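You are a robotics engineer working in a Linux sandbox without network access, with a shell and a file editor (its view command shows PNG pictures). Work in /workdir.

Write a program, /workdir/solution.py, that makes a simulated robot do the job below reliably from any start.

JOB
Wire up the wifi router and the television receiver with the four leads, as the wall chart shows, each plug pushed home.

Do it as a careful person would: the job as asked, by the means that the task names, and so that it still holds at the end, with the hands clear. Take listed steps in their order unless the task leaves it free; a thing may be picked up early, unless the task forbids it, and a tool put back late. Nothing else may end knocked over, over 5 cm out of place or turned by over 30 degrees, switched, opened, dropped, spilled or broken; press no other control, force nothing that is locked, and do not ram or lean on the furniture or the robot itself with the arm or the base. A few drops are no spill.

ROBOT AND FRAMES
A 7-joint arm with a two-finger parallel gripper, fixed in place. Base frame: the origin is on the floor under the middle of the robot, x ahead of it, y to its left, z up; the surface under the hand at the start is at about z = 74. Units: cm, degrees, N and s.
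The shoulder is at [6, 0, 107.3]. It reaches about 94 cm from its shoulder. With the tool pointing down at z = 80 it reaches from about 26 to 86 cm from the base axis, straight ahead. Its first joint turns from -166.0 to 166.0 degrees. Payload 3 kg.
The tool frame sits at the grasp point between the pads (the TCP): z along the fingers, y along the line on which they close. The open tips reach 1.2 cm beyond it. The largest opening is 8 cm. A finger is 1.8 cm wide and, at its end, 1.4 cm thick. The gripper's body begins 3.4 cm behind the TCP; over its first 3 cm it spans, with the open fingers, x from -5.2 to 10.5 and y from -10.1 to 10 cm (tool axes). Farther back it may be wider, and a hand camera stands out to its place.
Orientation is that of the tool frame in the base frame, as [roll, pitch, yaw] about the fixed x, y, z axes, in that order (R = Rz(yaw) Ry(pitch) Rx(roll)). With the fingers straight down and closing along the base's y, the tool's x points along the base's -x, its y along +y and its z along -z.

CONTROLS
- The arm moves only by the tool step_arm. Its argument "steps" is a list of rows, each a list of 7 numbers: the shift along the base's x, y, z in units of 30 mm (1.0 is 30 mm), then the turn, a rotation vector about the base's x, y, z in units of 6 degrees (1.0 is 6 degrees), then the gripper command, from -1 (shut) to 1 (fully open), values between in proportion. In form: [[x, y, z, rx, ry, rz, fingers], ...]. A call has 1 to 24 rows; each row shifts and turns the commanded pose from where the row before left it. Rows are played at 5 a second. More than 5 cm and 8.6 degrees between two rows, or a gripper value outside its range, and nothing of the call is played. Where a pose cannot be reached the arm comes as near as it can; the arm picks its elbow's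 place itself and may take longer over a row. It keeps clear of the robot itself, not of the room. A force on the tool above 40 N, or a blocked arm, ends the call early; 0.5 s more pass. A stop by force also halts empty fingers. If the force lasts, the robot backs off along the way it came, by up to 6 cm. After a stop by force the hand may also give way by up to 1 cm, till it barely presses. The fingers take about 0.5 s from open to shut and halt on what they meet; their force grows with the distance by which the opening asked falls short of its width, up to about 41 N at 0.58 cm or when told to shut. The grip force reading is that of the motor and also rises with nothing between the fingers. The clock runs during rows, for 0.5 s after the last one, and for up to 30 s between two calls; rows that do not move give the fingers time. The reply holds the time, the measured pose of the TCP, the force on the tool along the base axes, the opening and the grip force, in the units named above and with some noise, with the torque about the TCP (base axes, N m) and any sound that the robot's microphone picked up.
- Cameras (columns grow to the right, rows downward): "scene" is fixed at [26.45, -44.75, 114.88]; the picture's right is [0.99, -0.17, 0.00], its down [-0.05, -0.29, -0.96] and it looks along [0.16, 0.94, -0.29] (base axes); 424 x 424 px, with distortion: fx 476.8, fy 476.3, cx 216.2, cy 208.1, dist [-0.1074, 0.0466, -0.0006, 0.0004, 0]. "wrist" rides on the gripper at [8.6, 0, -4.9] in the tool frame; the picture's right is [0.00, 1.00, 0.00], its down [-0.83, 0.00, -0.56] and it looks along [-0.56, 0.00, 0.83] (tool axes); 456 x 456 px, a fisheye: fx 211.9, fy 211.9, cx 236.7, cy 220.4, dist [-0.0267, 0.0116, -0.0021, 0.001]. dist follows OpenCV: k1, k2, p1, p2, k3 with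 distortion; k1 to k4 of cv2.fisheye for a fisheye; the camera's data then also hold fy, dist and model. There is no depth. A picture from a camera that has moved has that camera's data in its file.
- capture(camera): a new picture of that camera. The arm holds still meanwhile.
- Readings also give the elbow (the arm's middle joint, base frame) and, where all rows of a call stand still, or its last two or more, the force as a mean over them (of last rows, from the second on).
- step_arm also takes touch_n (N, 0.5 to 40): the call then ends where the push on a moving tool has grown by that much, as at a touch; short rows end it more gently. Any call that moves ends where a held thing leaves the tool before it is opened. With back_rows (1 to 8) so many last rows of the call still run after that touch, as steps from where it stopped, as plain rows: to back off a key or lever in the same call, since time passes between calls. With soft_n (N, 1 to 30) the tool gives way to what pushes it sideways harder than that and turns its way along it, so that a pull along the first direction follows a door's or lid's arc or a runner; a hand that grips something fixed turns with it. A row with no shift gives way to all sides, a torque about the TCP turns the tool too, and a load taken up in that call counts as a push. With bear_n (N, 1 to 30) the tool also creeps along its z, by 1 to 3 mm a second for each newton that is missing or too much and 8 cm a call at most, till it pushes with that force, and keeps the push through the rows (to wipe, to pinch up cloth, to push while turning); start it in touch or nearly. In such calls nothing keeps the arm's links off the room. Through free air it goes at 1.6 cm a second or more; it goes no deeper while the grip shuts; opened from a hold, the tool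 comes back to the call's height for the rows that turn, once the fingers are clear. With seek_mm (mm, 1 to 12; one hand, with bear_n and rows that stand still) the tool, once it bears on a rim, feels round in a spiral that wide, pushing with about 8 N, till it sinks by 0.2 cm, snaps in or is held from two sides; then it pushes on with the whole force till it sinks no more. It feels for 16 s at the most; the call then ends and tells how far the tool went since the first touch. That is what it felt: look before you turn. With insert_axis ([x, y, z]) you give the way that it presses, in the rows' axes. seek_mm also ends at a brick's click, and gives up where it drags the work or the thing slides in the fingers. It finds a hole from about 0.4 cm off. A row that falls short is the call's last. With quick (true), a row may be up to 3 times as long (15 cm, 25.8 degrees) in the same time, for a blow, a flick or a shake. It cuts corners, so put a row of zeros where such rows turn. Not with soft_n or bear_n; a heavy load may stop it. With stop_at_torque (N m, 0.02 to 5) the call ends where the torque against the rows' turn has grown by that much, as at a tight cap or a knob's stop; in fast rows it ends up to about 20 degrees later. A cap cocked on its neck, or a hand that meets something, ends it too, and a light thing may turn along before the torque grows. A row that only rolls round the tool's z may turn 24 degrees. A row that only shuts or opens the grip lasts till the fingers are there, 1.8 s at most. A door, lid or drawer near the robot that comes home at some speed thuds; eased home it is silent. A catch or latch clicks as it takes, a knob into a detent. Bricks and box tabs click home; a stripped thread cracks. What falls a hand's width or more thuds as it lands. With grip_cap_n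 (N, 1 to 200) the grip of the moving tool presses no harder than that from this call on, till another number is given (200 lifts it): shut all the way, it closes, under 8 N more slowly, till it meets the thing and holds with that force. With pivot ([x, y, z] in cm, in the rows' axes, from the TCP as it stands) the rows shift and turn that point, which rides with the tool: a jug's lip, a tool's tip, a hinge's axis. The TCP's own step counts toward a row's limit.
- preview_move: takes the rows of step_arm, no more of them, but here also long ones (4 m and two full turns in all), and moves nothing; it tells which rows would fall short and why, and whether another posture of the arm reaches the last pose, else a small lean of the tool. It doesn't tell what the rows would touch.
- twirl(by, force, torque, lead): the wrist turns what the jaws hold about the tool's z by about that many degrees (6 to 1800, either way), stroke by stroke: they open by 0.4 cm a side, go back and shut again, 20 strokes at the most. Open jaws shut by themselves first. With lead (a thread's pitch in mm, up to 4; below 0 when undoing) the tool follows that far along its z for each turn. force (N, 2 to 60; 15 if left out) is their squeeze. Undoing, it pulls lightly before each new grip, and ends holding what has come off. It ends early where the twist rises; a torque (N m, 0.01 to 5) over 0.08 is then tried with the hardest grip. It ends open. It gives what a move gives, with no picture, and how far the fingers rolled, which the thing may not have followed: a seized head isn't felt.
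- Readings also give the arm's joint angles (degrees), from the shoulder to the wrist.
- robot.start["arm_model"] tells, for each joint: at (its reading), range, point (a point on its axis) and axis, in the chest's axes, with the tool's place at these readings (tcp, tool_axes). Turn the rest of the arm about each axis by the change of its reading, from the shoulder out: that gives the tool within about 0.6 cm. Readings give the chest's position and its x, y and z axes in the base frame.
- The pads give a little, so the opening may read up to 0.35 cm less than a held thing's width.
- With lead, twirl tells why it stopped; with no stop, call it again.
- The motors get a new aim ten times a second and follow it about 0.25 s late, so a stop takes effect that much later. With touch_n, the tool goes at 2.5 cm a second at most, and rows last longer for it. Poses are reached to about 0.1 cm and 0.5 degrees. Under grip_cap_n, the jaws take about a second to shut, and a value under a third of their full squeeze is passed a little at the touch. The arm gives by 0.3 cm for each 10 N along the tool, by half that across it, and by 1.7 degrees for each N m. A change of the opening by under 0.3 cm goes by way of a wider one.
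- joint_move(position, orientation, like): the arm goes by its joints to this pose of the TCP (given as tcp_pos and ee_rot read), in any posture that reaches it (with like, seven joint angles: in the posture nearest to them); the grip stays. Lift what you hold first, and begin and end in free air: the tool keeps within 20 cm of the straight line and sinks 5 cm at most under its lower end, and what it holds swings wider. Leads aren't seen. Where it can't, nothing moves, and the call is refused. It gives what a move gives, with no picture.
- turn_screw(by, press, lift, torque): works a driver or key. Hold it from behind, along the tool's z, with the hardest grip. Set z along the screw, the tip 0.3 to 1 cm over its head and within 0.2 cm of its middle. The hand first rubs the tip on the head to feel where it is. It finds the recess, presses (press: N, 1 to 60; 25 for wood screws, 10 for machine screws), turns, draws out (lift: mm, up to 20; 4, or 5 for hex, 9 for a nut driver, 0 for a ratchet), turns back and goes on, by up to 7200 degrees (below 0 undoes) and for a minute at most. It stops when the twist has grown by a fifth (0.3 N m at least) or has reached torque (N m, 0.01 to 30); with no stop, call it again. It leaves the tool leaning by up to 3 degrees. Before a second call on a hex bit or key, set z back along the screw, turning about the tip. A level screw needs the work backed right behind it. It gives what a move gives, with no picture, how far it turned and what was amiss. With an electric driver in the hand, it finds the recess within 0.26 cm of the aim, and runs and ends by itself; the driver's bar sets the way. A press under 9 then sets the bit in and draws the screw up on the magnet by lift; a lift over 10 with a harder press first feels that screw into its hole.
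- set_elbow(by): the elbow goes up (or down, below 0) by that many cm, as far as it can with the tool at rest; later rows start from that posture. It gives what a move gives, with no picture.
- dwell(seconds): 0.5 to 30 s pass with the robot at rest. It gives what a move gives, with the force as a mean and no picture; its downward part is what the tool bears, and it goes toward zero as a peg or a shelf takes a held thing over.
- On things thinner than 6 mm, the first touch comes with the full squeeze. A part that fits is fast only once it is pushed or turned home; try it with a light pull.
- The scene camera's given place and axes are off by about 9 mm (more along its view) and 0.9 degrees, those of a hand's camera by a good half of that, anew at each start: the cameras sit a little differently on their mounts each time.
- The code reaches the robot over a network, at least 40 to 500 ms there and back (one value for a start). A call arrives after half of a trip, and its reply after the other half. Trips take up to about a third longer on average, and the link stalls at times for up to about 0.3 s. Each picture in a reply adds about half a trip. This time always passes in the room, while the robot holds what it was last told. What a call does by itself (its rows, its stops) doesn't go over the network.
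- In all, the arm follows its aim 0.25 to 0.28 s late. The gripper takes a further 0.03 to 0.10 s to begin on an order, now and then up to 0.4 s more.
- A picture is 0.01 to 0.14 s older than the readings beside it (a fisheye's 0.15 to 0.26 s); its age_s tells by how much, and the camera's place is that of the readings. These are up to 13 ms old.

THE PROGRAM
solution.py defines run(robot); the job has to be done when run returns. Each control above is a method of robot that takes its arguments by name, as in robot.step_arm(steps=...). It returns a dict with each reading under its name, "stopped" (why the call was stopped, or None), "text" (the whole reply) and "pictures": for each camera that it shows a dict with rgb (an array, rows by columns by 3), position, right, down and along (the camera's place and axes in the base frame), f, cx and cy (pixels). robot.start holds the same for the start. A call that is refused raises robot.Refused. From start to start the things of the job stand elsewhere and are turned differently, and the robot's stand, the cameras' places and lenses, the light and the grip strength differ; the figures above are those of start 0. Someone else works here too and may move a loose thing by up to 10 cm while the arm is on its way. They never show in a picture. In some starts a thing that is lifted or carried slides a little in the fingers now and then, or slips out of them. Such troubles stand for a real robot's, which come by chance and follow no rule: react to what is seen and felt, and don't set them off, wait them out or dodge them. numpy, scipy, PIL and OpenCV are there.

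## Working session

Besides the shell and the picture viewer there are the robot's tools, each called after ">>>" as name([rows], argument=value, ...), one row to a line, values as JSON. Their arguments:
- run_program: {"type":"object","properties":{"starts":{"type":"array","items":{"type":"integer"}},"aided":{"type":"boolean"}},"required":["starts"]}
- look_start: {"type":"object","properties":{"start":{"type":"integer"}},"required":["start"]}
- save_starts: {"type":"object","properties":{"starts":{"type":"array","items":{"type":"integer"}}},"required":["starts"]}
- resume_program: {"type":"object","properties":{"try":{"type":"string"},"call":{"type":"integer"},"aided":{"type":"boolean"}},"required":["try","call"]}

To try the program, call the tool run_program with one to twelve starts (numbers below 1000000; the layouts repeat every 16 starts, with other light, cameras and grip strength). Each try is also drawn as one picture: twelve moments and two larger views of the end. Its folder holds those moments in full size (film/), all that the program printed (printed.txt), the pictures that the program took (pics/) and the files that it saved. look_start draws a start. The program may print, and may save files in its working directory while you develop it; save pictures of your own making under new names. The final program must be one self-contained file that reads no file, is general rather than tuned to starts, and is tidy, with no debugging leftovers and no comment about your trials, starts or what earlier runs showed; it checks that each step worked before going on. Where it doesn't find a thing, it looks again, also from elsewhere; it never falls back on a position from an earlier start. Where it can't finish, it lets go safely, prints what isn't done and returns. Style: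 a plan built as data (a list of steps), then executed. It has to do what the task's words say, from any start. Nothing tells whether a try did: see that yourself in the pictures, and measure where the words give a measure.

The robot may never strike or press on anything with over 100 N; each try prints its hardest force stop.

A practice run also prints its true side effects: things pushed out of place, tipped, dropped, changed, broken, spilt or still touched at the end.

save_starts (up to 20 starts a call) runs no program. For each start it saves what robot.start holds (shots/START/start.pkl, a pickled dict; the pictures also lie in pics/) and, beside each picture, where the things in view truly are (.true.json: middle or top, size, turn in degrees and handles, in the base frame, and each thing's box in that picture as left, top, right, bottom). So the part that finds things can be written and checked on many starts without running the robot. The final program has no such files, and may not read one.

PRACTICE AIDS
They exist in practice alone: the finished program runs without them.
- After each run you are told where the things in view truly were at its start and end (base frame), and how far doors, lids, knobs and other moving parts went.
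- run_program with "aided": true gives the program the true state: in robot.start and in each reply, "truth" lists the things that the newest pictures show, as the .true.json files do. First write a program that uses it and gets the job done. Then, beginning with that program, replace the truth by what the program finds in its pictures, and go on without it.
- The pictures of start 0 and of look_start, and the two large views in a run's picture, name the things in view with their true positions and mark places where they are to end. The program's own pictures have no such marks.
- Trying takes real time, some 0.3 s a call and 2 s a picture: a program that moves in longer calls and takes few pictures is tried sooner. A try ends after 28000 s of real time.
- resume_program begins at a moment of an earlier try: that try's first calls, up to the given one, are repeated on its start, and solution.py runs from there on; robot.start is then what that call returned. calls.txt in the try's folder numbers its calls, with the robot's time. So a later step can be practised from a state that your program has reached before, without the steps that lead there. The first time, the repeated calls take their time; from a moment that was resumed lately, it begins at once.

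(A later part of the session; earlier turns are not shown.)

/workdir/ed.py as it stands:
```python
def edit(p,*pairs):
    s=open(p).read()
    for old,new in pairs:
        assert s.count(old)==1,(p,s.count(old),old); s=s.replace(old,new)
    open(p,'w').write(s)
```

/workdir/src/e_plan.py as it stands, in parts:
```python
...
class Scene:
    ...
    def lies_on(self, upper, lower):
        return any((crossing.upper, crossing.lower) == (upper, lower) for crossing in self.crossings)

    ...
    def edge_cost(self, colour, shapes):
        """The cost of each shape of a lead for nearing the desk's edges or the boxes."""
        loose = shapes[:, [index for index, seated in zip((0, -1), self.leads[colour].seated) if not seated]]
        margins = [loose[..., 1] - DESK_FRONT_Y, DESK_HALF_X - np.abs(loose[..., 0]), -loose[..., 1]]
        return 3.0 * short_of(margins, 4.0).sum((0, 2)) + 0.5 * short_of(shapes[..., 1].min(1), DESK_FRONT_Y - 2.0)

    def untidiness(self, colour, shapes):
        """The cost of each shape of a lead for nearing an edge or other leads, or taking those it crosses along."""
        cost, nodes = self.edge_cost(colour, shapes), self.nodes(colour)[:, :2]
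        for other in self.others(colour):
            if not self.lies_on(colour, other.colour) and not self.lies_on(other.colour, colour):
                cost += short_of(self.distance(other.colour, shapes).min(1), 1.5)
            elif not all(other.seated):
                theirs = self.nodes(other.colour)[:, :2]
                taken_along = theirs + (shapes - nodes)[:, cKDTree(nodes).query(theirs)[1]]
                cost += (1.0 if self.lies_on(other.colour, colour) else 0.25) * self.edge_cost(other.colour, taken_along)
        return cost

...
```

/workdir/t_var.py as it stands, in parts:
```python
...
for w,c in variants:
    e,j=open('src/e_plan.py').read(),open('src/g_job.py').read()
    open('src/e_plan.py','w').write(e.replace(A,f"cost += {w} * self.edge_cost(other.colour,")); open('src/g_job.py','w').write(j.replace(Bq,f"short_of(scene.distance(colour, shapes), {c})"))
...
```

```bash
cd /workdir; cat src/d_leads.py
```

```text
# ---------------------------------------------------------------------------------- the leads

@dataclass(frozen=True)
class PlugShape:
    """A plug's frame is in the middle of its body: x across, y toward the nose, z up."""
    width: float
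    height: float
    length: float
    nose_length: float
    nose_width: float
    nose_height: float

    @property
    def tip(self):
        return np.array([0.0, self.length / 2 + self.nose_length, 0.0])

    @property
    def tail(self):
        return np.array([0.0, -self.length / 2 - BOOT_LENGTH, 0.0])

    @property
    def widest_hold(self):
        """A round nose goes in however it is rolled, so that plug may also be held by two edges."""
        return np.hypot(self.width, self.height) if self.nose_width == self.nose_height else self.width + 0.15


SHAPES = {"network": PlugShape(1.6, 1.5, 3.0, 1.2, 1.2, 0.8),
          "power": PlugShape(1.3, 1.3, 3.0, 0.95, 0.55, 0.55),
          "video": PlugShape(2.1, 1.3, 3.0, 0.9, 1.4, 0.45)}
LEADS = {"red": "power", "black": "video", "yellow": "network", "blue": "network"}
CABLE_LENGTHS = {"red": 27.8, "black": 27.8, "yellow": 47.7, "blue": 47.7}
LENGTH_TOLERANCE = 0.15
CABLE_RADIUS = 0.27
BOOT_LENGTH = 1.2
DESK_FRONT_Y, DESK_HALF_X = -29.0, 44.5
STEP = 0.4


def desk_tone(view, gap):
    """The desk's log colour in a picture, which tells the light."""
    points = grid(np.arange(-43, 43, 0.7), np.arange(DESK_FRONT_Y + 2, -1, 0.7), 0)
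    ray = points - view.pose.at
    weight = view.sees(points, gap) / np.linalg.norm(ray, axis=-1) ** 2
    logs = np.log(view.sample(points) + 10.0).reshape(-1, 3)
    order = np.argsort(logs, axis=0)
    middle = (np.cumsum(weight.ravel()[order], 0) < weight.sum() / 2).sum(0)
    return np.take_along_axis(logs, order, 0)[np.minimum(middle, len(logs) - 1), range(3)]


def over(value, limit, width):
    """A soft step from 0 to 1."""
    return np.clip(0.5 + (value - limit) / width, 0.0, 1.0).astype(np.float32)


@dataclass(frozen=True)
class Sight:
    """A view with, for each lead, how far each pixel has its colour and whether that can be trusted."""
    view: View
    gap: float
    masks: dict
    trust: dict

    @staticmethod
    def of(view, gap):
        logs = np.log(view.rgb + 10.0) - desk_tone(view, gap)
        light, redder, bluer = logs.mean(-1), logs[..., 0] - logs[..., 1], logs[..., 2] - logs[..., 1]
        cold = bluer - redder
        eye, rays = view.pose.at, view.rays()
        behind = eye + rays * (eye[2] / np.maximum(-rays[..., 2:], 1e-3))
        on_desk = behind[..., 1] > DESK_FRONT_Y + 0.3
        masks = {"red": over(redder + 0.35 * bluer, 0.36, 0.4),
                 "yellow": over(-bluer - 0.5 * redder, 0.42, 0.45) * over(-redder, -0.35, 0.2),
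                 "blue": over(cold, 0.8, 0.5) * over(-redder, 0.25, 0.2),
                 "black": over(cold - 0.45 * light, 0.55, 0.35) * over(-light, 0.12, 0.25)}
        masks["yellow"] *= np.maximum(on_desk, over(logs[..., 1], 0.05, 0.3))
        masks["black"] *= 1 - cv2.dilate(over(cold, 1.05, 0.2), np.ones((5, 5)))
        dark_line = cv2.morphologyEx(np.minimum(light, 0.15), cv2.MORPH_BLACKHAT, np.ones((9, 9)))
        coloured = cv2.dilate(np.maximum(masks["red"], masks["blue"]), np.ones((5, 5)))
        masks["black"] = np.maximum(masks["black"], over(dark_line, 0.5, 0.3) * np.clip(1 - 2 * coloured, 0, 1))
        clear = view.sees(eye + 20.0 * rays, gap)
        trust = {colour: clear.astype(np.float32) for colour in LEADS}
        trust["black"] *= on_desk & (behind[..., 1] < -0.3) & (np.abs(behind[..., 0]) < DESK_HALF_X - 1)
        return Sight(view, gap, masks, trust)

    def mask(self, colour, points):
        """The colour's mask at a 2D array of points, and where it can be trusted."""
        both = self.view.sample(points, np.dstack([self.masks[colour], self.trust[colour]]))
        return both[..., 0], both[..., 1] > 0.99


MAP_CELL = 0.2
MAP_X, MAP_Y = np.arange(-48, 48, MAP_CELL), np.arange(-40, 0, MAP_CELL)
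LEVELS = np.arange(0.25, 4.7, 0.3)


def carve(sights):
    """For each lead, how surely each cell of the space over the desk has its colour in all pictures."""
    shape = (len(LEVELS), len(MAP_X), len(MAP_Y), len(LEADS))
    total, weight = np.full(shape, 0.03 * np.log(0.2), np.float32), np.full(shape, 0.03, np.float32)
    for sight in sights:
        masks, trust = (np.dstack([layers[colour] for colour in LEADS]) for layers in (sight.masks, sight.trust))
        bright = cv2.dilate(masks * np.float32([colour != "black" for colour in LEADS]), np.ones((3, 3)))
        hidden = np.clip(bright.sum(-1, keepdims=True) - bright, 0, 1) * (1 - masks)
        trust = trust * (1 - 0.9 * hidden)
        logs = np.log(0.06 + 0.94 * np.minimum(cv2.GaussianBlur(masks, (0, 0), 0.6) * 1.15, 1.0))
        near = slice(*np.searchsorted(MAP_X, sight.view.pose.at[0] + np.array([-30, 30])))
        for level, height in enumerate(LEVELS):
            points = grid(MAP_X[near], MAP_Y, height).astype(np.float32)
            pixels = sight.view.project(points).astype(np.float32)
            nearness = np.minimum(500.0 / ((points - sight.view.pose.at) ** 2).sum(-1, keepdims=True), 1.0) ** 2
            share = cv2.remap(trust, pixels, None, cv2.INTER_LINEAR) * nearness.astype(np.float32)
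            total[level, near] += share * cv2.remap(logs, pixels, None, cv2.INTER_LINEAR)
            weight[level, near] += share
    volumes = np.exp(total / weight) * (1 - 0.02 * LEVELS.astype(np.float32))[:, None, None, None]
    return dict(zip(LEADS, np.moveaxis(volumes, -1, 0)))


def map_cells(points):
    return (np.asarray(points)[..., :2] - [MAP_X[0], MAP_Y[0]]) / MAP_CELL


def resample(line, step):
    along = np.r_[0.0, np.cumsum(np.linalg.norm(np.diff(line, axis=0), axis=1))]
    places = np.linspace(0.0, along[-1], max(int(round(along[-1] / step)), 1) + 1)
    return np.stack([np.interp(places, along, values) for values in line.T], 1)


def map_index(point):
    size = len(MAP_X), len(MAP_Y)
    return np.ravel_multi_index(np.clip(np.round(map_cells(point)).astype(int), 2, np.subtract(size, 3)), size)


def ways_back(layer, start):
    """For each cell of a map, the next cell on the best-coloured way to a point."""
    cost = 1.0 / (0.02 + (0.5 * layer + 0.5 * ndimage.gaussian_filter(layer, 1.0)) ** 3)
    index = np.arange(cost.size).reshape(cost.shape)
    steps = (1, 0), (0, 1), (1, 1), (1, -1)
    first = np.concatenate([index[1:-1, 1:-1].ravel()] * 4)
    second = np.concatenate([np.roll(index, step, (0, 1))[1:-1, 1:-1].ravel() for step in steps])
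    lengths = np.repeat(np.linalg.norm(steps, axis=1), len(first) // 4) * (cost.flat[first] + cost.flat[second])
    graph = sparse.csr_matrix((lengths, (first, second)), shape=(cost.size, cost.size))
    before = dijkstra(graph, directed=False, indices=map_index(start), return_predecessors=True)[1]
    return np.where(before < 0, index.ravel(), before)


def trace_cable(volume, start, end=None):
    """The centre line of a cable from a point to another, or as far as it runs, and the share of it that shows."""
    layer = volume.max(0)
    before = ways_back(layer, start)
    if end is None:
        gain, jump = np.where(before == np.arange(layer.size), 0.0, layer.ravel() - 0.4), before
        for _ in range(10):
            gain, jump = gain + gain[jump], jump[jump]
    path = [gain.argmax() if end is None else map_index(end)] * 2
    while before[path[-1]] != path[-1]:
        path.append(before[path[-1]])
    i, j = np.unravel_index(path[::-1], layer.shape)
    column = ndimage.gaussian_filter1d(volume[:, i, j], 4.0, axis=1) ** 8
    heights = ndimage.median_filter(LEVELS @ column / column.sum(0), 15, mode="nearest")
    line = ndimage.gaussian_filter1d(np.c_[MAP_X[i], MAP_Y[j], heights], 2.5, axis=0, mode="nearest")
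    return resample(line, STEP), float((layer[i, j] > 0.4).mean())


def cable_between(volume, colour, plugs):
    """Trace a cable from plug to plug, not through their bodies; a black one may run unseen beyond the desk."""
    shape, cells = SHAPES[LEADS[colour]], grid(MAP_X, MAP_Y, 0)[..., :2]
    for plug in plugs:
        body = to_segment(cells, *plug.apply([(0, -0.8, 0), shape.tip])[:, :2])[0] < shape.width / 2 + 0.2
        volume = np.where(body, np.float32(0.06), volume)
    if colour == "black":
        volume[0][:, MAP_Y < DESK_FRONT_Y + 0.6] = 0.55
    return trace_cable(volume, *(plug.apply(shape.tail) for plug in plugs))


def far_plug(volume, start, shape):
    """A rough pose for the plug at the far end of the cable that runs from a point, or where it hangs off the desk."""
    line = trace_cable(volume, start)[0]
    hanging = line[:, 1] < DESK_FRONT_Y - 1.0
    line = (line[:max(hanging.argmax(), 2)] if hanging[-20:].any() else line)[-11:]
    ahead = unit((line[-1] - line[0]) * [1, 1, 0])
    front = np.r_[line[-1, :2], max(line[0, 2], shape.height / 2)]
    return Pose(front - shape.length / 2 * ahead, turn("z", heading_of(ahead)))


def spot_plugs(volume, shape):
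    """The poses of plug-like places in a lead's volume, best first."""
    thick = np.minimum(volume[:-3], volume[3:])
    solid, anything = thick.max(0), volume.max(0)
    cells = np.arange(-18, 19) * MAP_CELL
    best, headings = np.full(solid.shape, -1.0, np.float32), np.zeros(solid.shape)
    for heading in range(-180, 180, 10):
        x, y = np.moveaxis(grid(cells, cells, 0) @ turn("z", heading), -1, 0)[:2]
        x, half, end = np.abs(x), shape.width / 2, shape.length / 2
        body = [(0.8, (x < half - 0.1) & (np.abs(y) < end - 0.1)),
                (-0.45, (x > half + 0.3) & (x < half + 0.8) & (np.abs(y) < end)),
                (-0.25, (x > 0.6) & (x < half + 0.4) & (y < -end - 0.6) & (y > -end - 1.8)),
                (-0.3, (x < half) & (y > end + 1.1) & (y < end + 1.8))]
        tail = [(0.25, (x < 0.25) & (y < -end - 0.5) & (y > -end - 2.1))]
        score = sum(cv2.filter2D(layer, -1, sum(w * part / part.sum() for w, part in parts).astype(np.float32))
                    for layer, parts in ((solid, body), (anything, tail)))
        headings[score > best] = heading
        best = np.maximum(best, score)
    best[np.abs(MAP_X) > DESK_HALF_X] = 0.0
    spots = []
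    for i, j in np.argwhere((best == ndimage.maximum_filter(best, 13)) & (best > 0.45)):
        column = volume[:, max(i - 1, 0):i + 2, max(j - 1, 0):j + 2].mean((1, 2)) ** 4
        height = max(LEVELS @ column / column.sum() - 0.4, shape.height / 2)
        spots.append((float(best[i, j]), Pose(np.array([MAP_X[i], MAP_Y[j], height]), turn("z", headings[i, j]))))
    return [pose for _, pose in sorted(spots, key=lambda spot: -spot[0])]


def to_segment(points, start, end):
    """The distance of points from a segment, and how far along it they are."""
    along = np.clip((points - start) @ (end - start) / ((end - start) @ (end - start) + 1e-12), 0, 1)
    return np.linalg.norm(points - start - along[..., None] * (end - start), axis=-1), along


class Outline:
    """A plug's silhouette in one sight, on a plane through the plug that faces the camera."""

    def __init__(self, sight, colour, pose):
        self.shape = shape = SHAPES[LEADS[colour]]
        self.eye = sight.view.pose.at
        self.range = np.linalg.norm(pose.at - self.eye)
        ahead = unit(pose.at - self.eye)
        right = unit(np.cross(sight.view.pose.axes[:, 1], ahead))
        self.axes = np.c_[right, np.cross(ahead, right), ahead]
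        self.pixel = self.range / sight.view.lens["f"]
        cells = np.arange(-3.6, 3.6, max(self.pixel, 0.055))
        plane = grid(cells, cells, self.range)
        points = self.eye + plane @ self.axes.T
        mask, used = sight.mask(colour, points)
        for other in LEADS:
            if other not in (colour, "black"):
                used &= ~ndimage.binary_dilation(sight.mask(other, points)[0] > 0.5, iterations=2)
        flat, end = plane[..., :2], shape.length / 2
        depth = self.distance(flat, pose)
        used &= depth < 0.5
        cable = self.flatten(pose.apply([[0, -end - BOOT_LENGTH - 0.5, 0], [0, -end - 4, -0.3]]))[0]
        used &= to_segment(flat, *cable)[0] > 0.55
        if colour == "black":
            nose = self.box_distance(flat, pose, (0, end + shape.nose_length / 2, 0),
                                     (shape.nose_width, shape.nose_length, shape.nose_height))
            used &= (nose > 0.25) | (depth < -0.15)
        self.flat, self.mask = flat[used], mask[used]

    def flatten(self, points):
        local = (points - self.eye) @ self.axes
        scale = self.range / np.maximum(local[:, 2], 1.0)
        return local[:, :2] * scale[:, None], scale

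    def box_distance(self, flat, pose, middle, size, rounding=0.2):
        corners = middle + grid(*[(-1, 1)] * 3).reshape(-1, 3) * (np.array(size) / 2 - rounding)
        corners = self.flatten(pose.apply(corners))[0]
        corners = corners[cv2.convexHull(corners.astype(np.float32), returnPoints=False).ravel()]
        edges = list(zip(corners, np.roll(corners, -1, 0)))
        distance = np.min([to_segment(flat, a, b)[0] for a, b in edges], 0)
        inside = np.all([(flat - a) @ [a[1] - b[1], b[0] - a[0]] > 0 for a, b in edges], 0)
        return np.where(inside, -distance, distance) - rounding

    def distance(self, flat, pose):
        """How far points of the plane lie outside the body and its boot."""
        shape = self.shape
        body = self.box_distance(flat, pose, (0, 0, 0), (shape.width, shape.length, shape.height))
        ends, scale = self.flatten(pose.apply([[0, -shape.length / 2, 0], [0, -shape.length / 2 - BOOT_LENGTH, 0]]))
        distance, along = to_segment(flat, *ends)
        return np.minimum(body, distance - (0.43 * scale[0] * (1 - along) + 0.3 * scale[1] * along))

    def drawn(self, pose, blur=0.8):
        return 0.5 - 0.5 * np.tanh(self.distance(self.flat, pose) / (blur * self.pixel))


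def fit_plug(sights, colour, guess, spread=(3, 3, 0.3, 6, 6, 60)):
    """Fit a plug's pose, trusting the guess within the spread (shifts and turns in its own axes).

    Gives the pose and the overlap of the silhouettes in each sight."""
    values, spread = np.zeros(6), np.array(spread, float)
    for blur in (3.0, 1.5, 0.8):
        outlines = [Outline(sight, colour, guess @ small_pose(values)) for sight in sights]
        outlines = [outline for outline in outlines if len(outline.mask) > 60]
        if not outlines:
            return guess, [0.0]

        def misfit(trial):
            pose = guess @ small_pose(trial)
            return np.concatenate([o.drawn(pose, blur) - o.mask for o in outlines] + [0.7 * trial / spread])

        values = least_squares(misfit, values, x_scale=[0.1, 0.1, 0.1, 4, 4, 4], max_nfev=10, ftol=1e-3).x
    pose = guess @ small_pose(values)
    pairs = [(outline.drawn(pose), outline.mask) for outline in outlines]
    return pose, [np.minimum(*pair).sum() / (np.maximum(*pair).sum() + 20.0) for pair in pairs]


@dataclass(frozen=True)
class Lead:
    """A lead's plugs, the left one first, whether each is in its socket, and the line from one to the other."""
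    colour: str
    plugs: tuple
    seated: tuple
    line: np.ndarray

    @property
    def shape(self):
        return SHAPES[LEADS[self.colour]]

    def outline(self, skip=None):
        """Points on the lead, each standing for a ball of the cable's radius; skip leaves out those near a place."""
        shape = self.shape
        half = np.array([shape.width, shape.length, shape.height]) / 2 - CABLE_RADIUS
        body = grid(np.linspace(-half[0], half[0], 3), np.linspace(-half[1], half[1], 5), half[2]).reshape(-1, 3)
        nose = shape.tip + grid(np.array([-0.25, 0.25]) * shape.nose_width, [-0.8, -CABLE_RADIUS], 0.1).reshape(-1, 3)
        parts = [plug.apply(np.vstack([body, nose])) for plug in self.plugs]
        points = np.vstack([parts[0], self.line, parts[1]])
        places = np.r_[np.zeros(len(parts[0])), np.arange(len(self.line)), np.full(len(parts[1]), len(self.line) - 1)]
        return points if skip is None else points[np.abs(places - skip) * STEP > 3.6]


def seated_pose(colour, socket):
    return Pose(np.array([SOCKETS[socket][0], -SHAPES[LEADS[colour]].length / 2, SOCKET_Z]), np.eye(3))


def resting_pose(seen, shape):
    """A plug's pose on the desk: flat, or on one end where it clearly slopes."""
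    pitch = pitch_of(seen) if abs(pitch_of(seen)) > 9.0 else 0.0
    axes = turn("z", heading_of(seen.axes[:, 1])) @ turn("x", pitch)
    return Pose(np.r_[seen.at[:2], np.abs(axes[2, 1:]) @ [shape.length / 2, shape.height / 2]], axes)


def nearest_sights(sights, point, count):
    def awkwardness(sight):
        ray = sight.view.pose.at - point
        return np.linalg.norm(ray[:2]) / ray[2] + 5.0 * (not sight.view.sees(point[None], sight.gap)[0])
    return sorted(sights, key=awkwardness)[:count]


def is_seated(volume, home, shape):
    points = home.apply(np.linspace(shape.tail, (0, -shape.length / 2, 0), 6))
    cells = [(points[:, 2] - LEVELS[0]) / (LEVELS[1] - LEVELS[0]), *map_cells(points).T]
    return bool(ndimage.map_coordinates(volume, cells, order=1).mean() > 0.6)


def standing_out(sights, colour, socket):
    """How far a seated plug seems to stand out of its socket; it repeats better than it is true."""
    home, trials = seated_pose(colour, socket), np.arange(-0.5, 1.3, 0.025)
    outlines = [Outline(sight, colour, home.shifted(-0.4 * INWARD)) for sight in nearest_sights(sights, home.at, 3)]
    misfits = [sum(((outline.drawn(home.shifted(-out * INWARD)) - outline.mask) ** 2).sum() for outline in outlines)
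               for out in trials]
    return float(trials[np.argmin(misfits)])


def loose_plugs(sights, volume, colour, taken):
    """Guesses at a lead's loose plugs, the likeliest first: plugs that show, either way round, then cable ends."""
    shape, wanted = SHAPES[LEADS[colour]], 2 - len(taken)

    def fitted(guess):
        return fit_plug(nearest_sights(sights, guess.at, 3), colour, guess, (1, 1, 0.5, 8, 8, 20))

    def beyond(point):
        guess = far_plug(volume, point, shape)
        plug, overlaps = fitted(guess)
        return plug if min(overlaps) > 0.45 and np.linalg.norm(plug.at - guess.at) < 1.5 else guess

    spots = [spot for spot in spot_plugs(volume, shape)
             if all(np.linalg.norm((spot.at - home.at)[:2]) > 3.0 for home in taken)]
    clear = []
    for plug, overlaps in map(fitted, spots[:4] + [spot @ small_pose([0, 0, 0, 0, 0, 180]) for spot in spots[:2]]):
        if min(overlaps) > 0.62:
            yield from ([*others, plug] for others in combinations(clear, wanted - 1))
            clear.append(plug)
    for known in taken or clear:
        yield [known, beyond(known.apply(shape.tail))][-wanted:]
    if not taken:
        i, j = np.unravel_index(ndimage.gaussian_filter(volume.max(0), 3.0)[20:-20].argmax(), volume.shape[1:])
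        first = beyond(np.array([MAP_X[i + 20], MAP_Y[j]]))
        yield [first, beyond(first.apply(shape.tail))]


def join_lead(colour, plugs, cable, homes, either_way):
    """The lead of two plugs and the cable between them; where the order is free, it is the one with less twist."""
    tails = [plug.apply(SHAPES[LEADS[colour]].tail) for plug in plugs]
    line = resample(np.vstack([plugs[0].at, tails[0], cable[2:-2], tails[1], plugs[1].at]), STEP)
    way = -1 if either_way and winding(np.diff(line[::3], axis=0)) + 3.0 * (line[-1, 0] - line[0, 0]) < 0 else 1
    at_home = [np.linalg.norm(plug.at - home.at) < 1.0 for plug, home in zip(plugs[::way], homes)]
    return Lead(colour, tuple(plugs[::way]), tuple(map(bool, at_home)), line[::way])


def find_lead(sights, volume, colour, sockets, tolerance):
    """The lead of a colour, or None where no two plugs are joined by a cable of about the right length."""
    shape = SHAPES[LEADS[colour]]
    homes = [seated_pose(colour, socket) for socket in sockets]
    seated = tuple(is_seated(volume, home, shape) for home in homes)
    taken = [home for home, there in zip(homes, seated) if there]
    lead = None
    for loose in [[]] if all(seated) else loose_plugs(sights, volume, colour, taken):
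        plugs = [home if there else loose.pop() for home, there in zip(homes, seated)]
        cable, shown = cable_between(volume, colour, plugs)
        doubles_back = any((stub[-1] - stub[0]) @ plug.axes[:, 1] > 0
                           for plug, stub in zip(plugs, (cable[:6], cable[:-7:-1])))
        misfit = abs(len(cable) * STEP / CABLE_LENGTHS[colour] - 1) + 0.3 * doubles_back
        if shown > 0.6 and misfit < tolerance and np.linalg.norm(plugs[0].at - plugs[1].at) > 1.2:
            lead, tolerance = join_lead(colour, plugs, cable, homes, not taken), misfit
            if misfit < LENGTH_TOLERANCE:
                break
    return lead


@dataclass(frozen=True)
class Crossing:
    upper: str
    lower: str
    at: np.ndarray


def upper_evidence(sight, at, arms):
    """Above zero if a crossing shows the first cable's colour, below if the second's; arms are points beside it."""
    cells = np.arange(-2.0, 2.05, 0.1)
    spots = at + grid(cells, cells, 0)
    fit = np.prod([np.mean([sight.mask(colour, spots + offset)[0] for offset in offsets], 0)
                   for colour, offsets in arms.items()], 0)
    fit = ndimage.gaussian_filter(fit, 1.2)
    spot = spots[np.unravel_index(fit.argmax(), fit.shape)]
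    middle = np.log(sight.view.sample(spot[None, None])[0] + 10.0)
    first, second = (np.linalg.norm(np.log(sight.view.sample(spot + offsets[None])[0] + 10.0) - middle, axis=1).min()
                     for offsets in arms.values())
    return fit.max() * (second - first)


def find_crossings(sights, first, second):
    """Where two leads cross, and which is on top there."""
    a, b = first.line[:, None], second.line[None]
    steps_a, steps_b, between = np.diff(a, axis=0), np.diff(b, axis=1), b[:, :-1] - a[:-1]
    shares = np.array([cross(between, steps_b), cross(between, steps_a)]) / (cross(steps_a, steps_b) + 1e-12)
    crossings = []
    for i, j in np.argwhere(((shares >= 0) & (shares < 1)).all(0)):
        at = np.r_[first.line[i, :2], max(first.line[i, 2], second.line[j, 2], 0.65)]
        arms = {lead.colour: (lead.line.take([k - 4, k - 3, k + 3, k + 4], 0, mode="clip") - lead.line[k]) * [1, 1, 0]
                for lead, k in ((first, i), (second, j))}
        evidence = sum(upper_evidence(sight, at, arms) for sight in nearest_sights(sights, at, 3))
        crossings.append(Crossing(*(list(arms) if evidence > 0 else list(arms)[::-1]), at))
    return crossings
```

```bash
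cd /workdir; grep -v "LEAN\|push" runs/024_start14/dbg.txt | cut -c1-230 | head -40; echo ======; grep -v "LEAN\|push" runs/023_start142/dbg.txt | cut -c1-230 | head -40
```

```text
bench [35.14, 55.23, 74.01] shoulder [18.4, -59.7]
[37 60s] scene red -13,-17,0.7/-23,2,8 -2,-21,0.7/-23,1,-4 | bla 9,-13,0.6/6,0,-25 20,-12,0.5/6,0,14 | yel 6,-11,0.7/0,2,1 32,-10,0.8/-0,1,-1 | blu -27,-5,0.8/-2,1,5 -1,-6,0.8/-3,2,1 []
[43 70s] plug black 1 [20.4, -11.6] 7.0 err ([-0.02, 0.14, 0.06], 1, 90)
[72 120s] scene red -13,-17,0.7/-23,1,9 -2,-21,0.7/-23,1,-3 | bla 9,-12,0.6/40,1,-20 IN | yel 6,-11,0.8/-1,2,5 32,-10,0.8/-0,1,-3 | blu -27,-5,0.8/-2,2,4 -1,-6,0.8/-2,2,4 []
[78 132s] plug black 0 [8.6, -11.9] 39.0 err ([-0.15, 0.07, 0.06], 0, 90)
[107 182s] scene red -12,-17,0.7/-23,2,10 -2,-21,0.7/-23,1,-3 | bla IN IN | yel 6,-11,0.8/0,2,1 32,-10,0.8/-0,1,-5 | blu -27,-5,0.9/-3,3,4 -1,-6,0.8/-2,2,4 []
[113 192s] plug red 0 [-12.5, -16.7] -23.0 err ([0.1, 0.01, -0.04], 0, 90)
[142 246s] scene red IN -3,-19,0.7/-89,4,0 | bla IN IN | yel 6,-11,0.8/1,1,0 32,-10,0.7/-0,1,-3 | blu -27,-5,0.8/-3,0,3 -1,-6,0.8/-2,2,5 ['red>blu']
   hindered red 1 False move red still_awkward [-1.3, 8.9, 4.5, 8.3, -0.5, 3.0]
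[142 246s] drag ('red', [-9.6, -19.5, 0.4], 95, 4.0, 0.0, [-7.7, -2.1])
[167 295s] scene red IN -11,-21,0.5/-86,2,-1 | bla IN IN | yel 6,-11,0.8/0,2,1 32,-10,0.8/-0,1,-3 | blu -27,-5,0.8/-3,1,3 -1,-6,0.8/-2,2,5 ['red>blu']
   hindered red 1 False move red still_awkward [2.5, 10.8, 5.8, 6.4, -1.1, 3.0]
[167 295s] drag ('red', [-15.4, -21.5, 0.4], 95, 4.0, 0.0, [1.9, -0.5])
[192 342s] scene red IN -9,-21,0.6/-88,2,3 | bla IN IN | yel 6,-11,0.7/1,1,2 32,-10,0.8/-1,1,-3 | blu -27,-5,0.7/-2,-2,4 -1,-6,0.8/-2,2,3 ['red>blu']
   hindered red 1 False move red still_awkward [1.6, 11.1, 5.1, 6.1, -1.2, 3.0]
[192 342s] drag ('red', [-13.4, -21.6, 0.4], 90, 4.0, 45.0, [-1.4, -1.4])
[217 394s] scene red IN -10,-22,0.6/-79,3,3 | bla IN IN | yel 6,-11,0.8/0,2,0 32,-10,0.7/-1,1,-3 | blu -27,-5,0.7/-2,-1,5 -1,-6,0.8/-2,2,4 ['red>blu']
   hindered red 1 False move red still_awkward [2.9, 11.4, 5.4, 5.8, -0.4, 3.0]
[217 394s] drag ('red', [-18.5, -22.6, 0.4], 78, 4.0, 0.0, [-0.5, 1.9])
[242 442s] scene red IN -11,-20,0.6/-75,3,2 | bla IN IN | yel 5,-11,0.7/0,1,0 32,-10,0.7/-0,1,-2 | blu -27,-5,0.8/-3,0,3 -1,-6,0.8/-2,2,3 ['red>blu']
[248 453s] plug red 1 [-10.6, -20.4] -75.0 err ([0.09, -0.01, 0.06], -1, 90)
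[277 507s] scene red IN IN | bla IN IN | yel 6,-11,0.7/0,2,1 32,-10,0.8/-0,1,-2 | blu -27,-5,0.9/-3,3,4 -1,-6,0.8/-2,2,4 []
PRESS router POWER 0.10000000000000053 0.12500000000000056
[302 555s] scene red IN IN | bla IN IN | yel 6,-11,0.7/0,1,0 32,-10,0.8/-0,1,-3 | blu -27,-5,0.7/-2,-2,4 -1,-6,0.8/-2,2,3 []
[308 566s] plug blue 1 [-0.6, -5.9] -3.0 err ([0.09, -0.08, 0.06], -1, 90)
[339 633s] scene red IN IN | bla IN IN | yel 6,-11,0.8/0,1,0 32,-10,0.6/-1,-0,-11 | blu -1,-11,1.0/41,7,-1 IN ['bla>blu', 'bla>blu', 'blu>yel', 'yel>blu']
[345 643s] plug blue 0 [-1.4, -11.0] 42.0 err ([0.1, -0.14, 0.06], 1, 90)
[374 695s] scene red IN IN | bla IN IN | yel 5,-11,0.7/1,1,3 32,-10,0.5/-1,-4,-5 | blu IN IN ['blu>bla', 'bla>blu', 'blu>yel', 'blu>yel']
   hindered yellow 0 False move yellow still_awkward [-1.5, 6.8, 6.8, 16.7, 7.9, -3.0]
[374 695s] drag ('yellow', [6.7, -23.9, 0.4], 32, 0.3, 0.0, [-13.5, -3.6])
[399 744s] scene red IN IN | bla IN IN | yel -6,-14,0.7/-10,1,6 26,-12,0.7/-38,3,11 | blu IN IN ['bla>blu', 'bla>blu', 'blu>yel']
[405 755s] plug yellow 0 [-6.2, -14.2] -9.0 err ([-0.02, -0.16, 0.06], 1, 90)
[435 814s] scene red IN IN | bla IN IN | yel IN 9,-11,0.8/-56,3,10 | blu IN IN ['blu>bla', 'bla>blu', 'blu>yel']
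   hindered yellow 1 False move yellow still_awkward [-0.4, 1.9, 6.3, 16.4, 2.4, -3.0]
[435 814s] drag ('yellow', [-7.9, -18.4, 0.3], 75, 0.3, 0.0, [-7.7, -2.1])
[460 861s] scene red IN IN | bla IN IN | yel IN 1,-13,0.8/-40,1,6 | blu IN IN ['blu>bla', 'bla>blu']
[466 871s] plug yellow 1 [1.1, -13.2] -41.0 err ([-0.07, -0.19, 0.06], 0, 90)
[495 924s] scene red IN IN | bla IN IN | yel IN IN | blu IN IN ['blu>bla', 'bla>blu']
PRESS router WAN 0.12500000000000056 0.15000000000000058
[520 974s] scene red IN IN | bla IN IN | yel IN IN | blu IN IN ['blu>bla', 'bla>blu']
======
bench [35.15, 55.44, 74.02] shoulder [18.6, -59.8]
[37 57s] scene red -12,-17,0.6/-23,1,7 -2,-21,0.6/-23,1,-3 | bla 10,-13,0.6/6,1,-25 20,-12,0.5/6,-0,12 | yel 6,-11,0.8/1,1,1 32,-10,0.8/0,1,-0 | blu -27,-5,0.9/-3,3,5 -1,-6,0.8/-2,2,4 []
[43 67s] plug black 1 [20.4, -11.6] 6.0 err None
[70 114s] scene red -12,-17,0.6/-23,1,7 -2,-21,0.7/-23,1,-3 | bla 8,-12,0.6/41,3,-18 IN | yel 6,-11,0.8/-0,2,5 32,-10,0.8/-0,1,-1 | blu -27,-5,0.9/-3,4,6 -1,-6,0.8/-2,2,5 []
   hindered black 0 False move black still_awkward [-0.1, 4.3, 5.9, 15.4, 3.9, 3.0]
[70 114s] drag ('black', [11.5, -15.3, 0.3], 41, 4.0, 0.0, [2.0, 0.0])
[95 159s] scene red -12,-17,0.6/-23,1,5 -2,-21,0.7/-23,1,-2 | bla 10,-12,0.6/40,2,-22 IN | yel 6,-11,0.8/1,1,1 32,-10,0.7/-0,1,-1 | blu -27,-5,0.9/-3,4,5 -1,-6,0.8/-2,2,5 []
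[101 170s] plug black 0 [10.2, -11.7] 39.0 err None
[128 218s] scene red -12,-17,0.6/-22,1,7 -2,-21,0.7/-23,1,-3 | bla IN IN | yel 6,-11,0.8/1,1,0 32,-10,0.7/0,1,-1 | blu -27,-5,0.9/-3,3,5 -1,-6,0.8/-2,2,5 []
PRESS receiver VIDEO -0.1749999999999997 -0.1749999999999997
[152 265s] scene red -12,-17,0.6/-23,1,6 -2,-21,0.7/-23,2,-1 | bla IN IN | yel 6,-11,0.8/0,1,0 32,-10,0.7/0,1,-2 | blu -27,-5,0.9/-3,4,5 -1,-6,0.8/-2,2,5 []
   hindered red 0 False move red still_awkward [-0.1, 11.8, 8.0, 10.5, 5.3, 3.0]
[152 265s] drag ('red', [-14.3, -20.9, 0.4], -23, 4.0, 0.0, [-20.0, 0.0])
[178 316s] scene red -33,-17,0.7/-21,1,8 -18,-24,0.6/-51,1,-0 | bla IN IN | yel 6,-11,0.8/0,2,-0 32,-10,0.8/0,1,-1 | blu -27,-5,0.9/-3,3,5 -1,-6,0.8/-2,2,5 []
[184 327s] plug red 1 [-18.1, -23.7] -51.0 err None
[212 381s] scene red -29,-15,0.7/72,-2,-2 IN | bla IN IN | yel 6,-11,0.8/0,1,1 32,-10,0.7/-0,1,-2 | blu -27,-5,0.9/-3,4,5 -1,-6,0.8/-2,2,4 ['red>blu', 'red>blu', 'red>blu']
   hindered red 0 False move red still_awkward [-0.5, 5.1, 14.1, 12.2, 0.8, 3.0]
[218 394s] plug red 0 [-29.4, -15.3] 72.0 err None
[245 444s] scene red IN IN | bla IN IN | yel 6,-11,0.8/1,1,2 32,-10,0.7/-0,1,-1 | blu -27,-5,0.8/-2,0,4 -1,-6,0.8/-2,2,3 []
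[251 455s] plug blue 1 [-0.6, -6.0] -2.0 err None
[280 520s] scene red IN IN | bla IN IN | yel 6,-11,0.8/0,1,0 32,-10,0.6/-1,-0,5 | blu -1,-11,0.9/40,5,-2 IN ['bla>blu', 'bla>blu', 'blu>yel', 'blu>yel']
[286 529s] plug blue 0 [-1.1, -10.6] 40.0 err None
[313 580s] scene red IN IN | bla IN IN | yel 5,-11,0.8/1,0,6 32,-10,0.7/0,-1,1 | blu IN IN ['blu>bla', 'bla>blu', 'blu>yel', 'yel>blu']
   hindered yellow 0 False move yellow still_awkward [-1.5, 6.8, 6.9, 16.7, 7.9, -3.0]
[313 580s] drag ('yellow', [6.7, -23.9, 0.4], 32, 0.3, 0.0, [-13.5, -3.6])
[338 628s] scene red IN IN | bla IN IN | yel -7,-15,0.7/-9,1,5 26,-12,0.7/-43,1,13 | blu IN IN ['blu>bla', 'blu>bla', 'blu>yel']
[344 638s] plug yellow 0 [-7.0, -14.5] -9.0 err None
[372 695s] scene red IN IN | bla IN IN | yel IN 9,-11,0.8/-56,1,9 | blu IN IN ['blu>bla', 'bla>blu', 'blu>yel']
   hindered yellow 1 False move yellow still_awkward [-0.4, 2.1, 6.3, 16.2, 2.4, -3.0]
[372 695s] drag ('yellow', [-11.4, -17.4, 0.4], 73, 4.0, 0.0, [-7.7, -2.1])
[397 742s] scene red IN IN | bla IN IN | yel IN 0,-12,0.8/-40,1,-6 | blu IN IN ['bla>blu', 'bla>blu']
[403 752s] plug yellow 1 [0.5, -12.4] -40.0 err None
[430 802s] scene red IN IN | bla IN IN | yel IN IN | blu IN IN ['bla>blu', 'bla>blu']
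PRESS router WAN 0.10000000000000053 0.12500000000000056
[454 846s] scene red IN IN | bla IN IN | yel IN IN | blu IN IN ['blu>bla', 'bla>blu']
PRINT Done: all eight plugs are home.
```

```bash
cd /workdir; cat src/b_view.py src/c_bench.py; cat mkresume.py ed.py
```

```text
# ---------------------------------------------------------------------------------- pictures

@dataclass(frozen=True)
class View:
    """A picture with its lens and the pose of its camera."""
    rgb: np.ndarray
    lens: dict
    pose: Pose
    hand: Pose = None

    @staticmethod
    def of(picture, hand=None):
        left, _, right = np.linalg.svd(np.array([picture[k] for k in ("right", "down", "along")], float).T)
        lens = {k: picture.get(k) for k in ("f", "fy", "cx", "cy", "dist", "model")}
        return View(np.asarray(picture["rgb"], np.float32), lens,
                    Pose(np.array(picture["position"], float), left @ right), hand)

    def project(self, points):
        local = (np.asarray(points, float) - self.pose.at) @ self.pose.axes
        x, y, z = local[..., 0], local[..., 1], local[..., 2]
        k = self.lens["dist"] if self.lens["dist"] is not None else np.zeros(5)
        if self.lens["model"] == "fisheye":
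            radius = np.hypot(x, y) + 1e-9
            angle = np.arctan2(radius, z)
            square = angle * angle
            scale = angle * (1 + square * (k[0] + square * (k[1] + square * (k[2] + square * k[3])))) / radius
        else:
            z = np.maximum(z, 1e-3)
            square = np.minimum((x * x + y * y) / (z * z), 1.0)
            scale = (1 + square * (k[0] + square * k[1])) / z
        return np.stack([x * scale * self.lens["f"] + self.lens["cx"],
                         y * scale * (self.lens["fy"] or self.lens["f"]) + self.lens["cy"]], -1)

    def inside(self, pixels):
        rows, columns = self.rgb.shape[:2]
        x, y = pixels[..., 0], pixels[..., 1]
        within = (x > 1) & (y > 1) & (x < columns - 2) & (y < rows - 2)
        if self.lens["model"] == "fisheye":
            within &= np.hypot(x - self.lens["cx"], y - self.lens["cy"]) < 1.06 * self.lens["f"]
        return within

    def sees(self, points, gap=None):
        """Whether points are in the picture and, with the fingers' gap given, not behind the hand."""
        seen = self.inside(self.project(points))
        if self.hand is not None and gap is not None:
            into_hand = self.hand.inverse()
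            eye = into_hand.apply(self.pose.at)
            ray = into_hand.apply(points) - eye
            seen &= ray[..., 2] > -0.27 * ray[..., 0]
            for x in (1.2, -1.2):
                _, y, z = np.moveaxis(eye + ray * ((x - eye[0]) / np.minimum(ray[..., :1], -1e-6)), -1, 0)
                outer = gap / 2 + 1.8 + np.clip(-0.6 - z, 0.0, 3.0)
                seen &= ~((z < 1.65) & (np.abs(y) > gap / 2 - 0.4) & (np.abs(y) < outer))
        return seen

    def rays(self):
        """The direction of each pixel of a fisheye picture."""
        rows, columns = np.indices(self.rgb.shape[:2])
        flat = np.dstack([(columns - self.lens["cx"]) / self.lens["f"],
                          (rows - self.lens["cy"]) / (self.lens["fy"] or self.lens["f"])])
        angles = np.linspace(0.0, 1.7, 200)
        radii = angles * np.polyval([*self.lens["dist"][3::-1], 1.0], angles ** 2)
        angle = np.interp(np.linalg.norm(flat, axis=-1, keepdims=True), radii, angles)
        return np.dstack([unit(flat) * np.sin(angle), np.cos(angle)]) @ self.pose.axes.T

    def sample(self, points, image=None, how=cv2.INTER_LINEAR):
        """The image at a 2D array of points."""
        pixels = self.project(points).astype(np.float32)
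        return cv2.remap(self.rgb if image is None else image, pixels[..., 0], pixels[..., 1], how)


def grid(xs, ys, zs):
    return np.stack(np.meshgrid(xs, ys, zs, indexing="ij"), -1).squeeze()


def peak(score):
    """The place of a 2D array's maximum, to a fraction of a cell, and its value."""
    i, j = np.unravel_index(score.argmax(), score.shape)
    if not (0 < i < score.shape[0] - 1 and 0 < j < score.shape[1] - 1):
        return np.array([i, j], float), 0.0
    lines = score[i - 1:i + 2, j], score[i, j - 1:j + 2]
    return np.array([i, j]) + [0.5 * (a - c) / min(a - 2 * b + c, -1e-9) for a, b, c in lines], score[i, j]


# ---------------------------------------------------------------------------------- the bench

def bench_likeness(views, places):
    """How well the pictures fit a bench at each place (x, y, heading), from -1 to 1."""
    points, wanted = [], []
    for xs, ys, zs, counts, brightness, warmth in PATCHES:
        patch = grid(*(np.linspace(*span, count) for span, count in zip((xs, ys, zs), counts))).reshape(-1, 3)
        points.append(patch)
        wanted.append(np.tile([np.log(brightness), warmth], (len(patch), 1)))
    points, wanted = np.vstack(points), np.vstack(wanted).astype(np.float32)
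    total, weight = np.zeros(len(places)), np.zeros(len(places))
    for view in views:
        logs = np.log(cv2.GaussianBlur(view.rgb, (0, 0), 1.5) + 8.0)
        tones = np.dstack([logs.mean(2), logs[..., 0] - logs[..., 2]])
        for first in range(0, len(places), 2000):
            part = slice(first, first + 2000)
            x, y, heading = places[part].T[..., None]
            cos, sin = np.cos(np.radians(heading)), np.sin(np.radians(heading))
            world = np.stack(np.broadcast_arrays(x + cos * points[:, 0] - sin * points[:, 1],
                                                 y + sin * points[:, 0] + cos * points[:, 1],
                                                 ROUGH_DESK_Z + points[:, 2]), -1)
            pixels = view.project(world).astype(np.float32)
            seen = view.inside(pixels)
            if view.hand is not None:
                seen &= pixels[..., 1] < view.lens["cy"] + 0.7 * view.lens["f"]
            seen = seen[..., None].astype(np.float32)
            count = seen.sum(1, keepdims=True) + 1e-3
            found = cv2.remap(tones, pixels[..., 0], pixels[..., 1], cv2.INTER_LINEAR)
            a, b = ((v - (v * seen).sum(1, keepdims=True) / count) * seen for v in (found, wanted))
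            match = (a * b).sum(1) / np.sqrt(((a * a).sum(1) + 1.0) * ((b * b).sum(1) + 1.0))
            share = count.ravel() / len(points)
            total[part] += match.mean(1) * share
            weight[part] += share
    return total / np.maximum(weight, 0.6 * len(views))


def locate_bench(views):
    """Search all round the robot for the row of boxes; gives its pose in the base frame and the fit."""
    aside, ahead, heading = grid(np.arange(-45, 46, 3.0), np.arange(39, 94, 3.0),
                                 np.arange(-180, 180, 5.0)).reshape(-1, 3).T
    cos, sin = np.cos(np.radians(heading)), np.sin(np.radians(heading))
    places = np.c_[cos * aside - sin * ahead, sin * aside + cos * ahead, heading]
    steps = grid(*[np.arange(-2.0, 3.0)] * 3).reshape(-1, 3)
    for keep, size in ((20, 1.2), (3, 0.5), (1, 0.25)):
        best = places[np.argsort(-bench_likeness(views, places))[:keep]]
        places = (best[:, None] + steps * size).reshape(-1, 3)
    fits = bench_likeness(views, places)
    x, y, heading = places[fits.argmax()]
    return Pose(np.array([x, y, ROUGH_DESK_Z]), turn("z", heading)), fits.max()


CELL = 0.05


def socket_likeness(view, name, reach, depth=0.0):
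    """How much each place (x, z) within reach of a socket's own looks like that socket."""
    x, kind = SOCKETS[name]
    width, height = MOUTHS[kind]
    half_x, half_z, margin = 25, 19, int(round(reach / CELL))
    across, up = np.abs(grid(np.arange(-half_x, half_x + 1), np.arange(-half_z, half_z + 1), 0)[..., :2]
                        * CELL).transpose(2, 0, 1)
    beyond = np.hypot(across, up) - width / 2 if kind == "power" else np.maximum(across - width / 2, up - height / 2)
    outlined = name.startswith("receiver")
    pattern = np.exp(-(beyond / 0.07) ** 2) if outlined else np.clip(0.5 + beyond / CELL, 0, 1)
    ray = np.array([x, depth, SOCKET_Z]) - view.pose.at
    blur = 0.7 * np.linalg.norm(ray) / view.lens["f"] / CELL
    pattern = ndimage.gaussian_filter(pattern, blur * np.hypot(ray[[0, 2]], ray[1]) / ray[1], mode="nearest")
    points = grid(x + CELL * np.arange(-half_x - margin, half_x + margin + 1), depth,
                  SOCKET_Z + CELL * np.arange(-half_z - margin, half_z + margin + 1))
    patch = view.sample(points, view.rgb.mean(2), cv2.INTER_CUBIC)
    return cv2.matchTemplate(patch, pattern.astype(np.float32), cv2.TM_CCOEFF_NORMED)


def match_socket_row(view):
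    """How the whole row of sockets is shifted and turned from where it is thought to be, and how well it fits."""
    best, reach, step = (0.0, np.zeros(6)), 6.0, 0.5
    margin = int(round(reach / CELL))
    names = [name for name in SOCKETS if not name.startswith("receiver")]

    @cache
    def likeness(name, steps):
        fits = socket_likeness(view, name, reach, steps * step)[:, margin - 35:margin + 36]
        return (ndimage.maximum_filter(fits, 5) + fits) / 2

    for depth in np.arange(-5.0, 5.1, step):
        for heading in np.arange(-5.0, 5.1, 1.0):
            slope = np.tan(np.radians(heading))
            fits = [likeness(name, round((depth + slope * SOCKETS[name][0]) / step)) for name in names]
            place, fit = peak(np.mean(fits, 0))
            if fit > best[0]:
                best = fit, np.array([(place[0] - margin) * CELL, depth, (place[1] - 35) * CELL, 0, 0, heading])
    return small_pose(best[1]), best[0]


def find_sockets(view, reach, gap):
    """The pixel of each socket that shows clearly."""
    found = {}
    for name, (x, _) in SOCKETS.items():
        centre = np.array([x, 0.0, SOCKET_Z])
        ray = centre - view.pose.at
        around = centre + grid([-1.2, 0, 1.2], 0, [-0.9, 0.9]).reshape(-1, 3)
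        if np.linalg.norm(ray) > 32 or unit(ray)[1] < 0.55 or not view.sees(around, gap).all():
            continue
        place, fit = peak(socket_likeness(view, name, reach))
        if fit > (0.55 if name.startswith("receiver") else 0.75):
            aside, up = place * CELL - reach
            found[name] = view.project(centre + [aside, 0.0, up])
    return found


def fit_bench(sightings, bench):
    """Fit the bench's pose and the hand camera's seat to sockets seen in views (base frame)."""
    def poses(values):
        return bench @ small_pose([*values[:3], 0, 0, values[3]]), small_pose(values[4:])

    def misfit(values):
        frame, seat = poses(values)
        errors = [(replace(view, pose=view.pose @ seat).project(
            frame.apply([[SOCKETS[name][0], 0.0, SOCKET_Z] for name in found])) - list(found.values())).ravel()
            for view, found in sightings]
        expected = [(frame.at[2] - ROUGH_DESK_Z) / 1.0, *(values[4:7] / 0.8), *(values[7:] / 0.8)]
        return np.concatenate([*errors, 0.3 * np.array(expected)])

    result = least_squares(misfit, np.zeros(10), loss="soft_l1", f_scale=0.4)
    return *poses(result.x), float(np.median(np.abs(result.fun[:-7])))


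def chart_line(view, name):
    """The colour of the line that the wall chart draws down from a socket, or None."""
    x = CHART_SCALE * SOCKETS[name][0]
    strip = np.log(view.sample(grid(np.arange(x - 1.1, x + 1.1, 0.1), WALL_Y, np.linspace(*CHART_LINES_Z, 6))) + 10.0)
    ink = np.quantile(strip.reshape(-1, 3), 0.75, axis=0) - strip
    strength = np.sort(ink.max(2), 1)[:, 1]
    if strength.max() < 0.3:
        return None
    absorbed = unit(ink[strength.argmax()].mean(0))
    return max(CHART_INKS, key=lambda colour: absorbed @ unit(np.array(CHART_INKS[colour])))


def read_chart(views):
    """For each lead its two sockets, the left one first; None unless the reading makes sense."""
    lines = {name: chart_line(min(views, key=lambda view: abs(view.pose.at[0] - CHART_SCALE * x)), name)
             for name, (x, _) in SOCKETS.items()}
    wiring = {colour: [name for name in SOCKETS if lines[name] == colour] for colour in LEADS}
    fits = all([SOCKETS[name][1] for name in names] == [LEADS[colour]] * 2 for colour, names in wiring.items())
    return wiring if fits else None


import pickle,sys,glob,re
(b,s)=pickle.load(open(sys.argv[1]+'/cal.pkl','rb')); sh=re.search(r'shoulder (\[.*\])',open(sys.argv[1]+'/dbg.txt').read())[1]
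open('solution.py','w').write(''.join(open(f).read() for f in sorted(glob.glob('src/*.py'))+['shim.py'])+f'''
def _prep(job):
    a=job.arm
    a.bench=Pose(np.array({b[0].tolist()}),np.array({b[1].tolist()})); a.seat=Pose(np.array({s[0].tolist()}),np.array({s[1].tolist()}))
    job.wiring={{'red':['router POWER','panel POWER'],'black':['panel SCREEN','receiver VIDEO'],'yellow':['router WAN','panel WIFI'],'blue':['panel FILMS','receiver LAN']}}
    _cal(job,None)
    return [Step("find the leads", job.survey, vital=True)]
preparation=_prep
Arm.shoulder=property(lambda a:np.array({sh}))
''')
def edit(p,*pairs):
    s=open(p).read()
    for old,new in pairs:
        assert s.count(old)==1,(p,s.count(old),old); s=s.replace(old,new)
    open(p,'w').write(s)
```

```bash
cd /workdir; python - <<'E'
from ed import edit
edit('src/e_plan.py',('''                cost += (1.0 if self.lies_on(other.colour, colour) else 0.25) * self.edge_cost(other.colour, taken_along)
''','''                chance = 1.0 if self.lies_on(other.colour, colour) else 0.25
                cost += chance * self.edge_cost(other.colour, taken_along)
'''))
E
awk 'length>120{print FILENAME": "FNR}' src/*.py; grep -v "LEAN\|push" runs/023_start235/dbg.txt | cut -c1-250 | tail -32
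```

```text
[135 249s] plug black 1 [17.9, -17.1] -17.0 err None
[162 300s] scene red IN IN | bla 7,-12,0.6/44,1,-16 IN | yel 23,-16,0.8/30,1,-0 35,-10,0.9/112,9,7 | blu -30,-13,0.8/16,-0,9 -4,-5,0.8/15,1,3 []
[168 311s] plug black 0 [6.9, -12.0] 43.0 err None
[195 360s] scene red IN IN | bla IN IN | yel 23,-16,0.8/30,0,-1 35,-10,0.7/112,10,8 | blu -30,-13,0.8/17,-0,9 -4,-5,0.8/15,1,4 []
[201 372s] plug yellow 0 [23.0, -15.7] 30.0 err None
[231 446s] scene red IN IN | bla IN IN | yel IN 1,-16,0.7/-39,1,2 | blu -30,-13,0.8/17,-1,7 -4,-5,0.8/15,1,4 ['yel>blu', 'yel>blu']
   hindered yellow 1 False move yellow still_awkward [-0.7, 8.9, 3.2, 11.1, 4.1, 3.0]
[231 446s] drag ('yellow', [-22.4, -14.9, 0.5], 103, 4.0, 0.0, [-9.7, -2.6])
[256 498s] scene red IN IN | bla IN IN | yel IN -4,-17,0.8/-45,0,-4 | blu -30,-13,0.8/4,-0,9 -5,-5,0.8/-9,1,9 ['yel>blu', 'yel>blu']
   hindered yellow 1 False move blue still_beside [-1.2, 8.8, 3.2, 10.5, 3.5, 3.0]
[256 498s] drag ('blue', [-17.8, -27.1, 0.4], 111, 4.0, 0.0, [-6.0, 0.0])
     posture 280 [92.0, -2.0, -43.0, 152.0, -6.0, 20.0, 9.0] [47.0, -2.0, 2.0, 152.0, -2.0, 20.0, 6.0] None
[284 552s] scene red IN IN | bla IN IN | yel IN -8,-21,0.6/-53,1,-2 | blu -30,-13,0.7/-22,-1,8 -8,-9,0.7/-12,-2,8 ['yel>blu', 'yel>blu']
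   hindered yellow 1 False move yellow still_awkward [-1.1, 11.9, 1.7, 6.6, 2.7, 3.0]
[284 552s] drag ('yellow', [-25.5, -13.4, 0.5], 102, 4.0, 0.0, [-9.7, -2.6])
[309 604s] scene red IN IN | bla IN IN | yel IN -9,-20,0.7/-47,3,-3 | blu -30,-13,0.7/-24,1,9 -9,-9,0.7/-17,-1,14 ['yel>blu', 'yel>blu']
   hindered yellow 1 False move blue still_beside [-1.2, 12.1, 2.1, 7.1, 3.3, 3.0]
[309 604s] drag ('blue', [-24.0, -28.8, 0.5], 100, 4.0, -45.0, [-7.7, 2.1])
[334 655s] scene red IN IN | bla IN IN | yel IN -15,-29,0.8/-68,17,-7 | blu -29,-8,0.7/-44,-0,16 -13,-18,0.8/-24,2,12 ['yel>blu', 'yel>blu']
   hindered yellow 1 False move yellow still_awkward [-1.3, 18.6, -0.3, -1.1, 1.2, 3.0]
[334 655s] drag ('yellow', [-28.6, -15.7, 0.4], 93, 4.0, 0.0, [-12.0, 0.0])
[359 708s] scene red IN IN | bla IN IN | yel IN -17,-29,0.8/-76,24,-2 | blu -29,-8,0.7/-44,-2,16 -13,-18,0.8/-28,2,11 ['yel>blu', 'yel>blu']
   hindered yellow 1 False move blue still_beside [-1.2, 18.7, -0.1, -1.5, 0.2, 3.0]
[359 708s] drag ('blue', [-35.7, -24.7, 0.3], 45, 0.3, 0.0, [-5.8, -1.6])
PRINT Could not connect the yellow lead (router WAN to panel WIFI): cannot make out the yellow lead
PRINT Could not connect the blue lead (panel FILMS to receiver LAN): cannot make out the yellow lead
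PRINT Could not check the red lead (router POWER to panel POWER): cannot make out the yellow lead
     posture 502 [84.0, -2.0, -35.0, 152.0, -5.0, 20.0, 8.0] [66.0, -2.0, -16.0, 152.0, -4.0, 20.0, 8.0] None
PRINT Could not check the black lead (panel SCREEN to receiver VIDEO): cannot make out the yellow lead
PRINT Could not check the yellow lead (router WAN to panel WIFI): cannot make out the yellow lead
PRINT Could not check the blue lead (panel FILMS to receiver LAN): cannot make out the yellow lead
PRINT Not done: the red plug is not seen home in router POWER; the red plug is not seen home in panel POWER; the black plug is not seen home in panel SCREEN; the black plug is not seen home in receiver VIDEO; the yellow plug is not seen home in route
```

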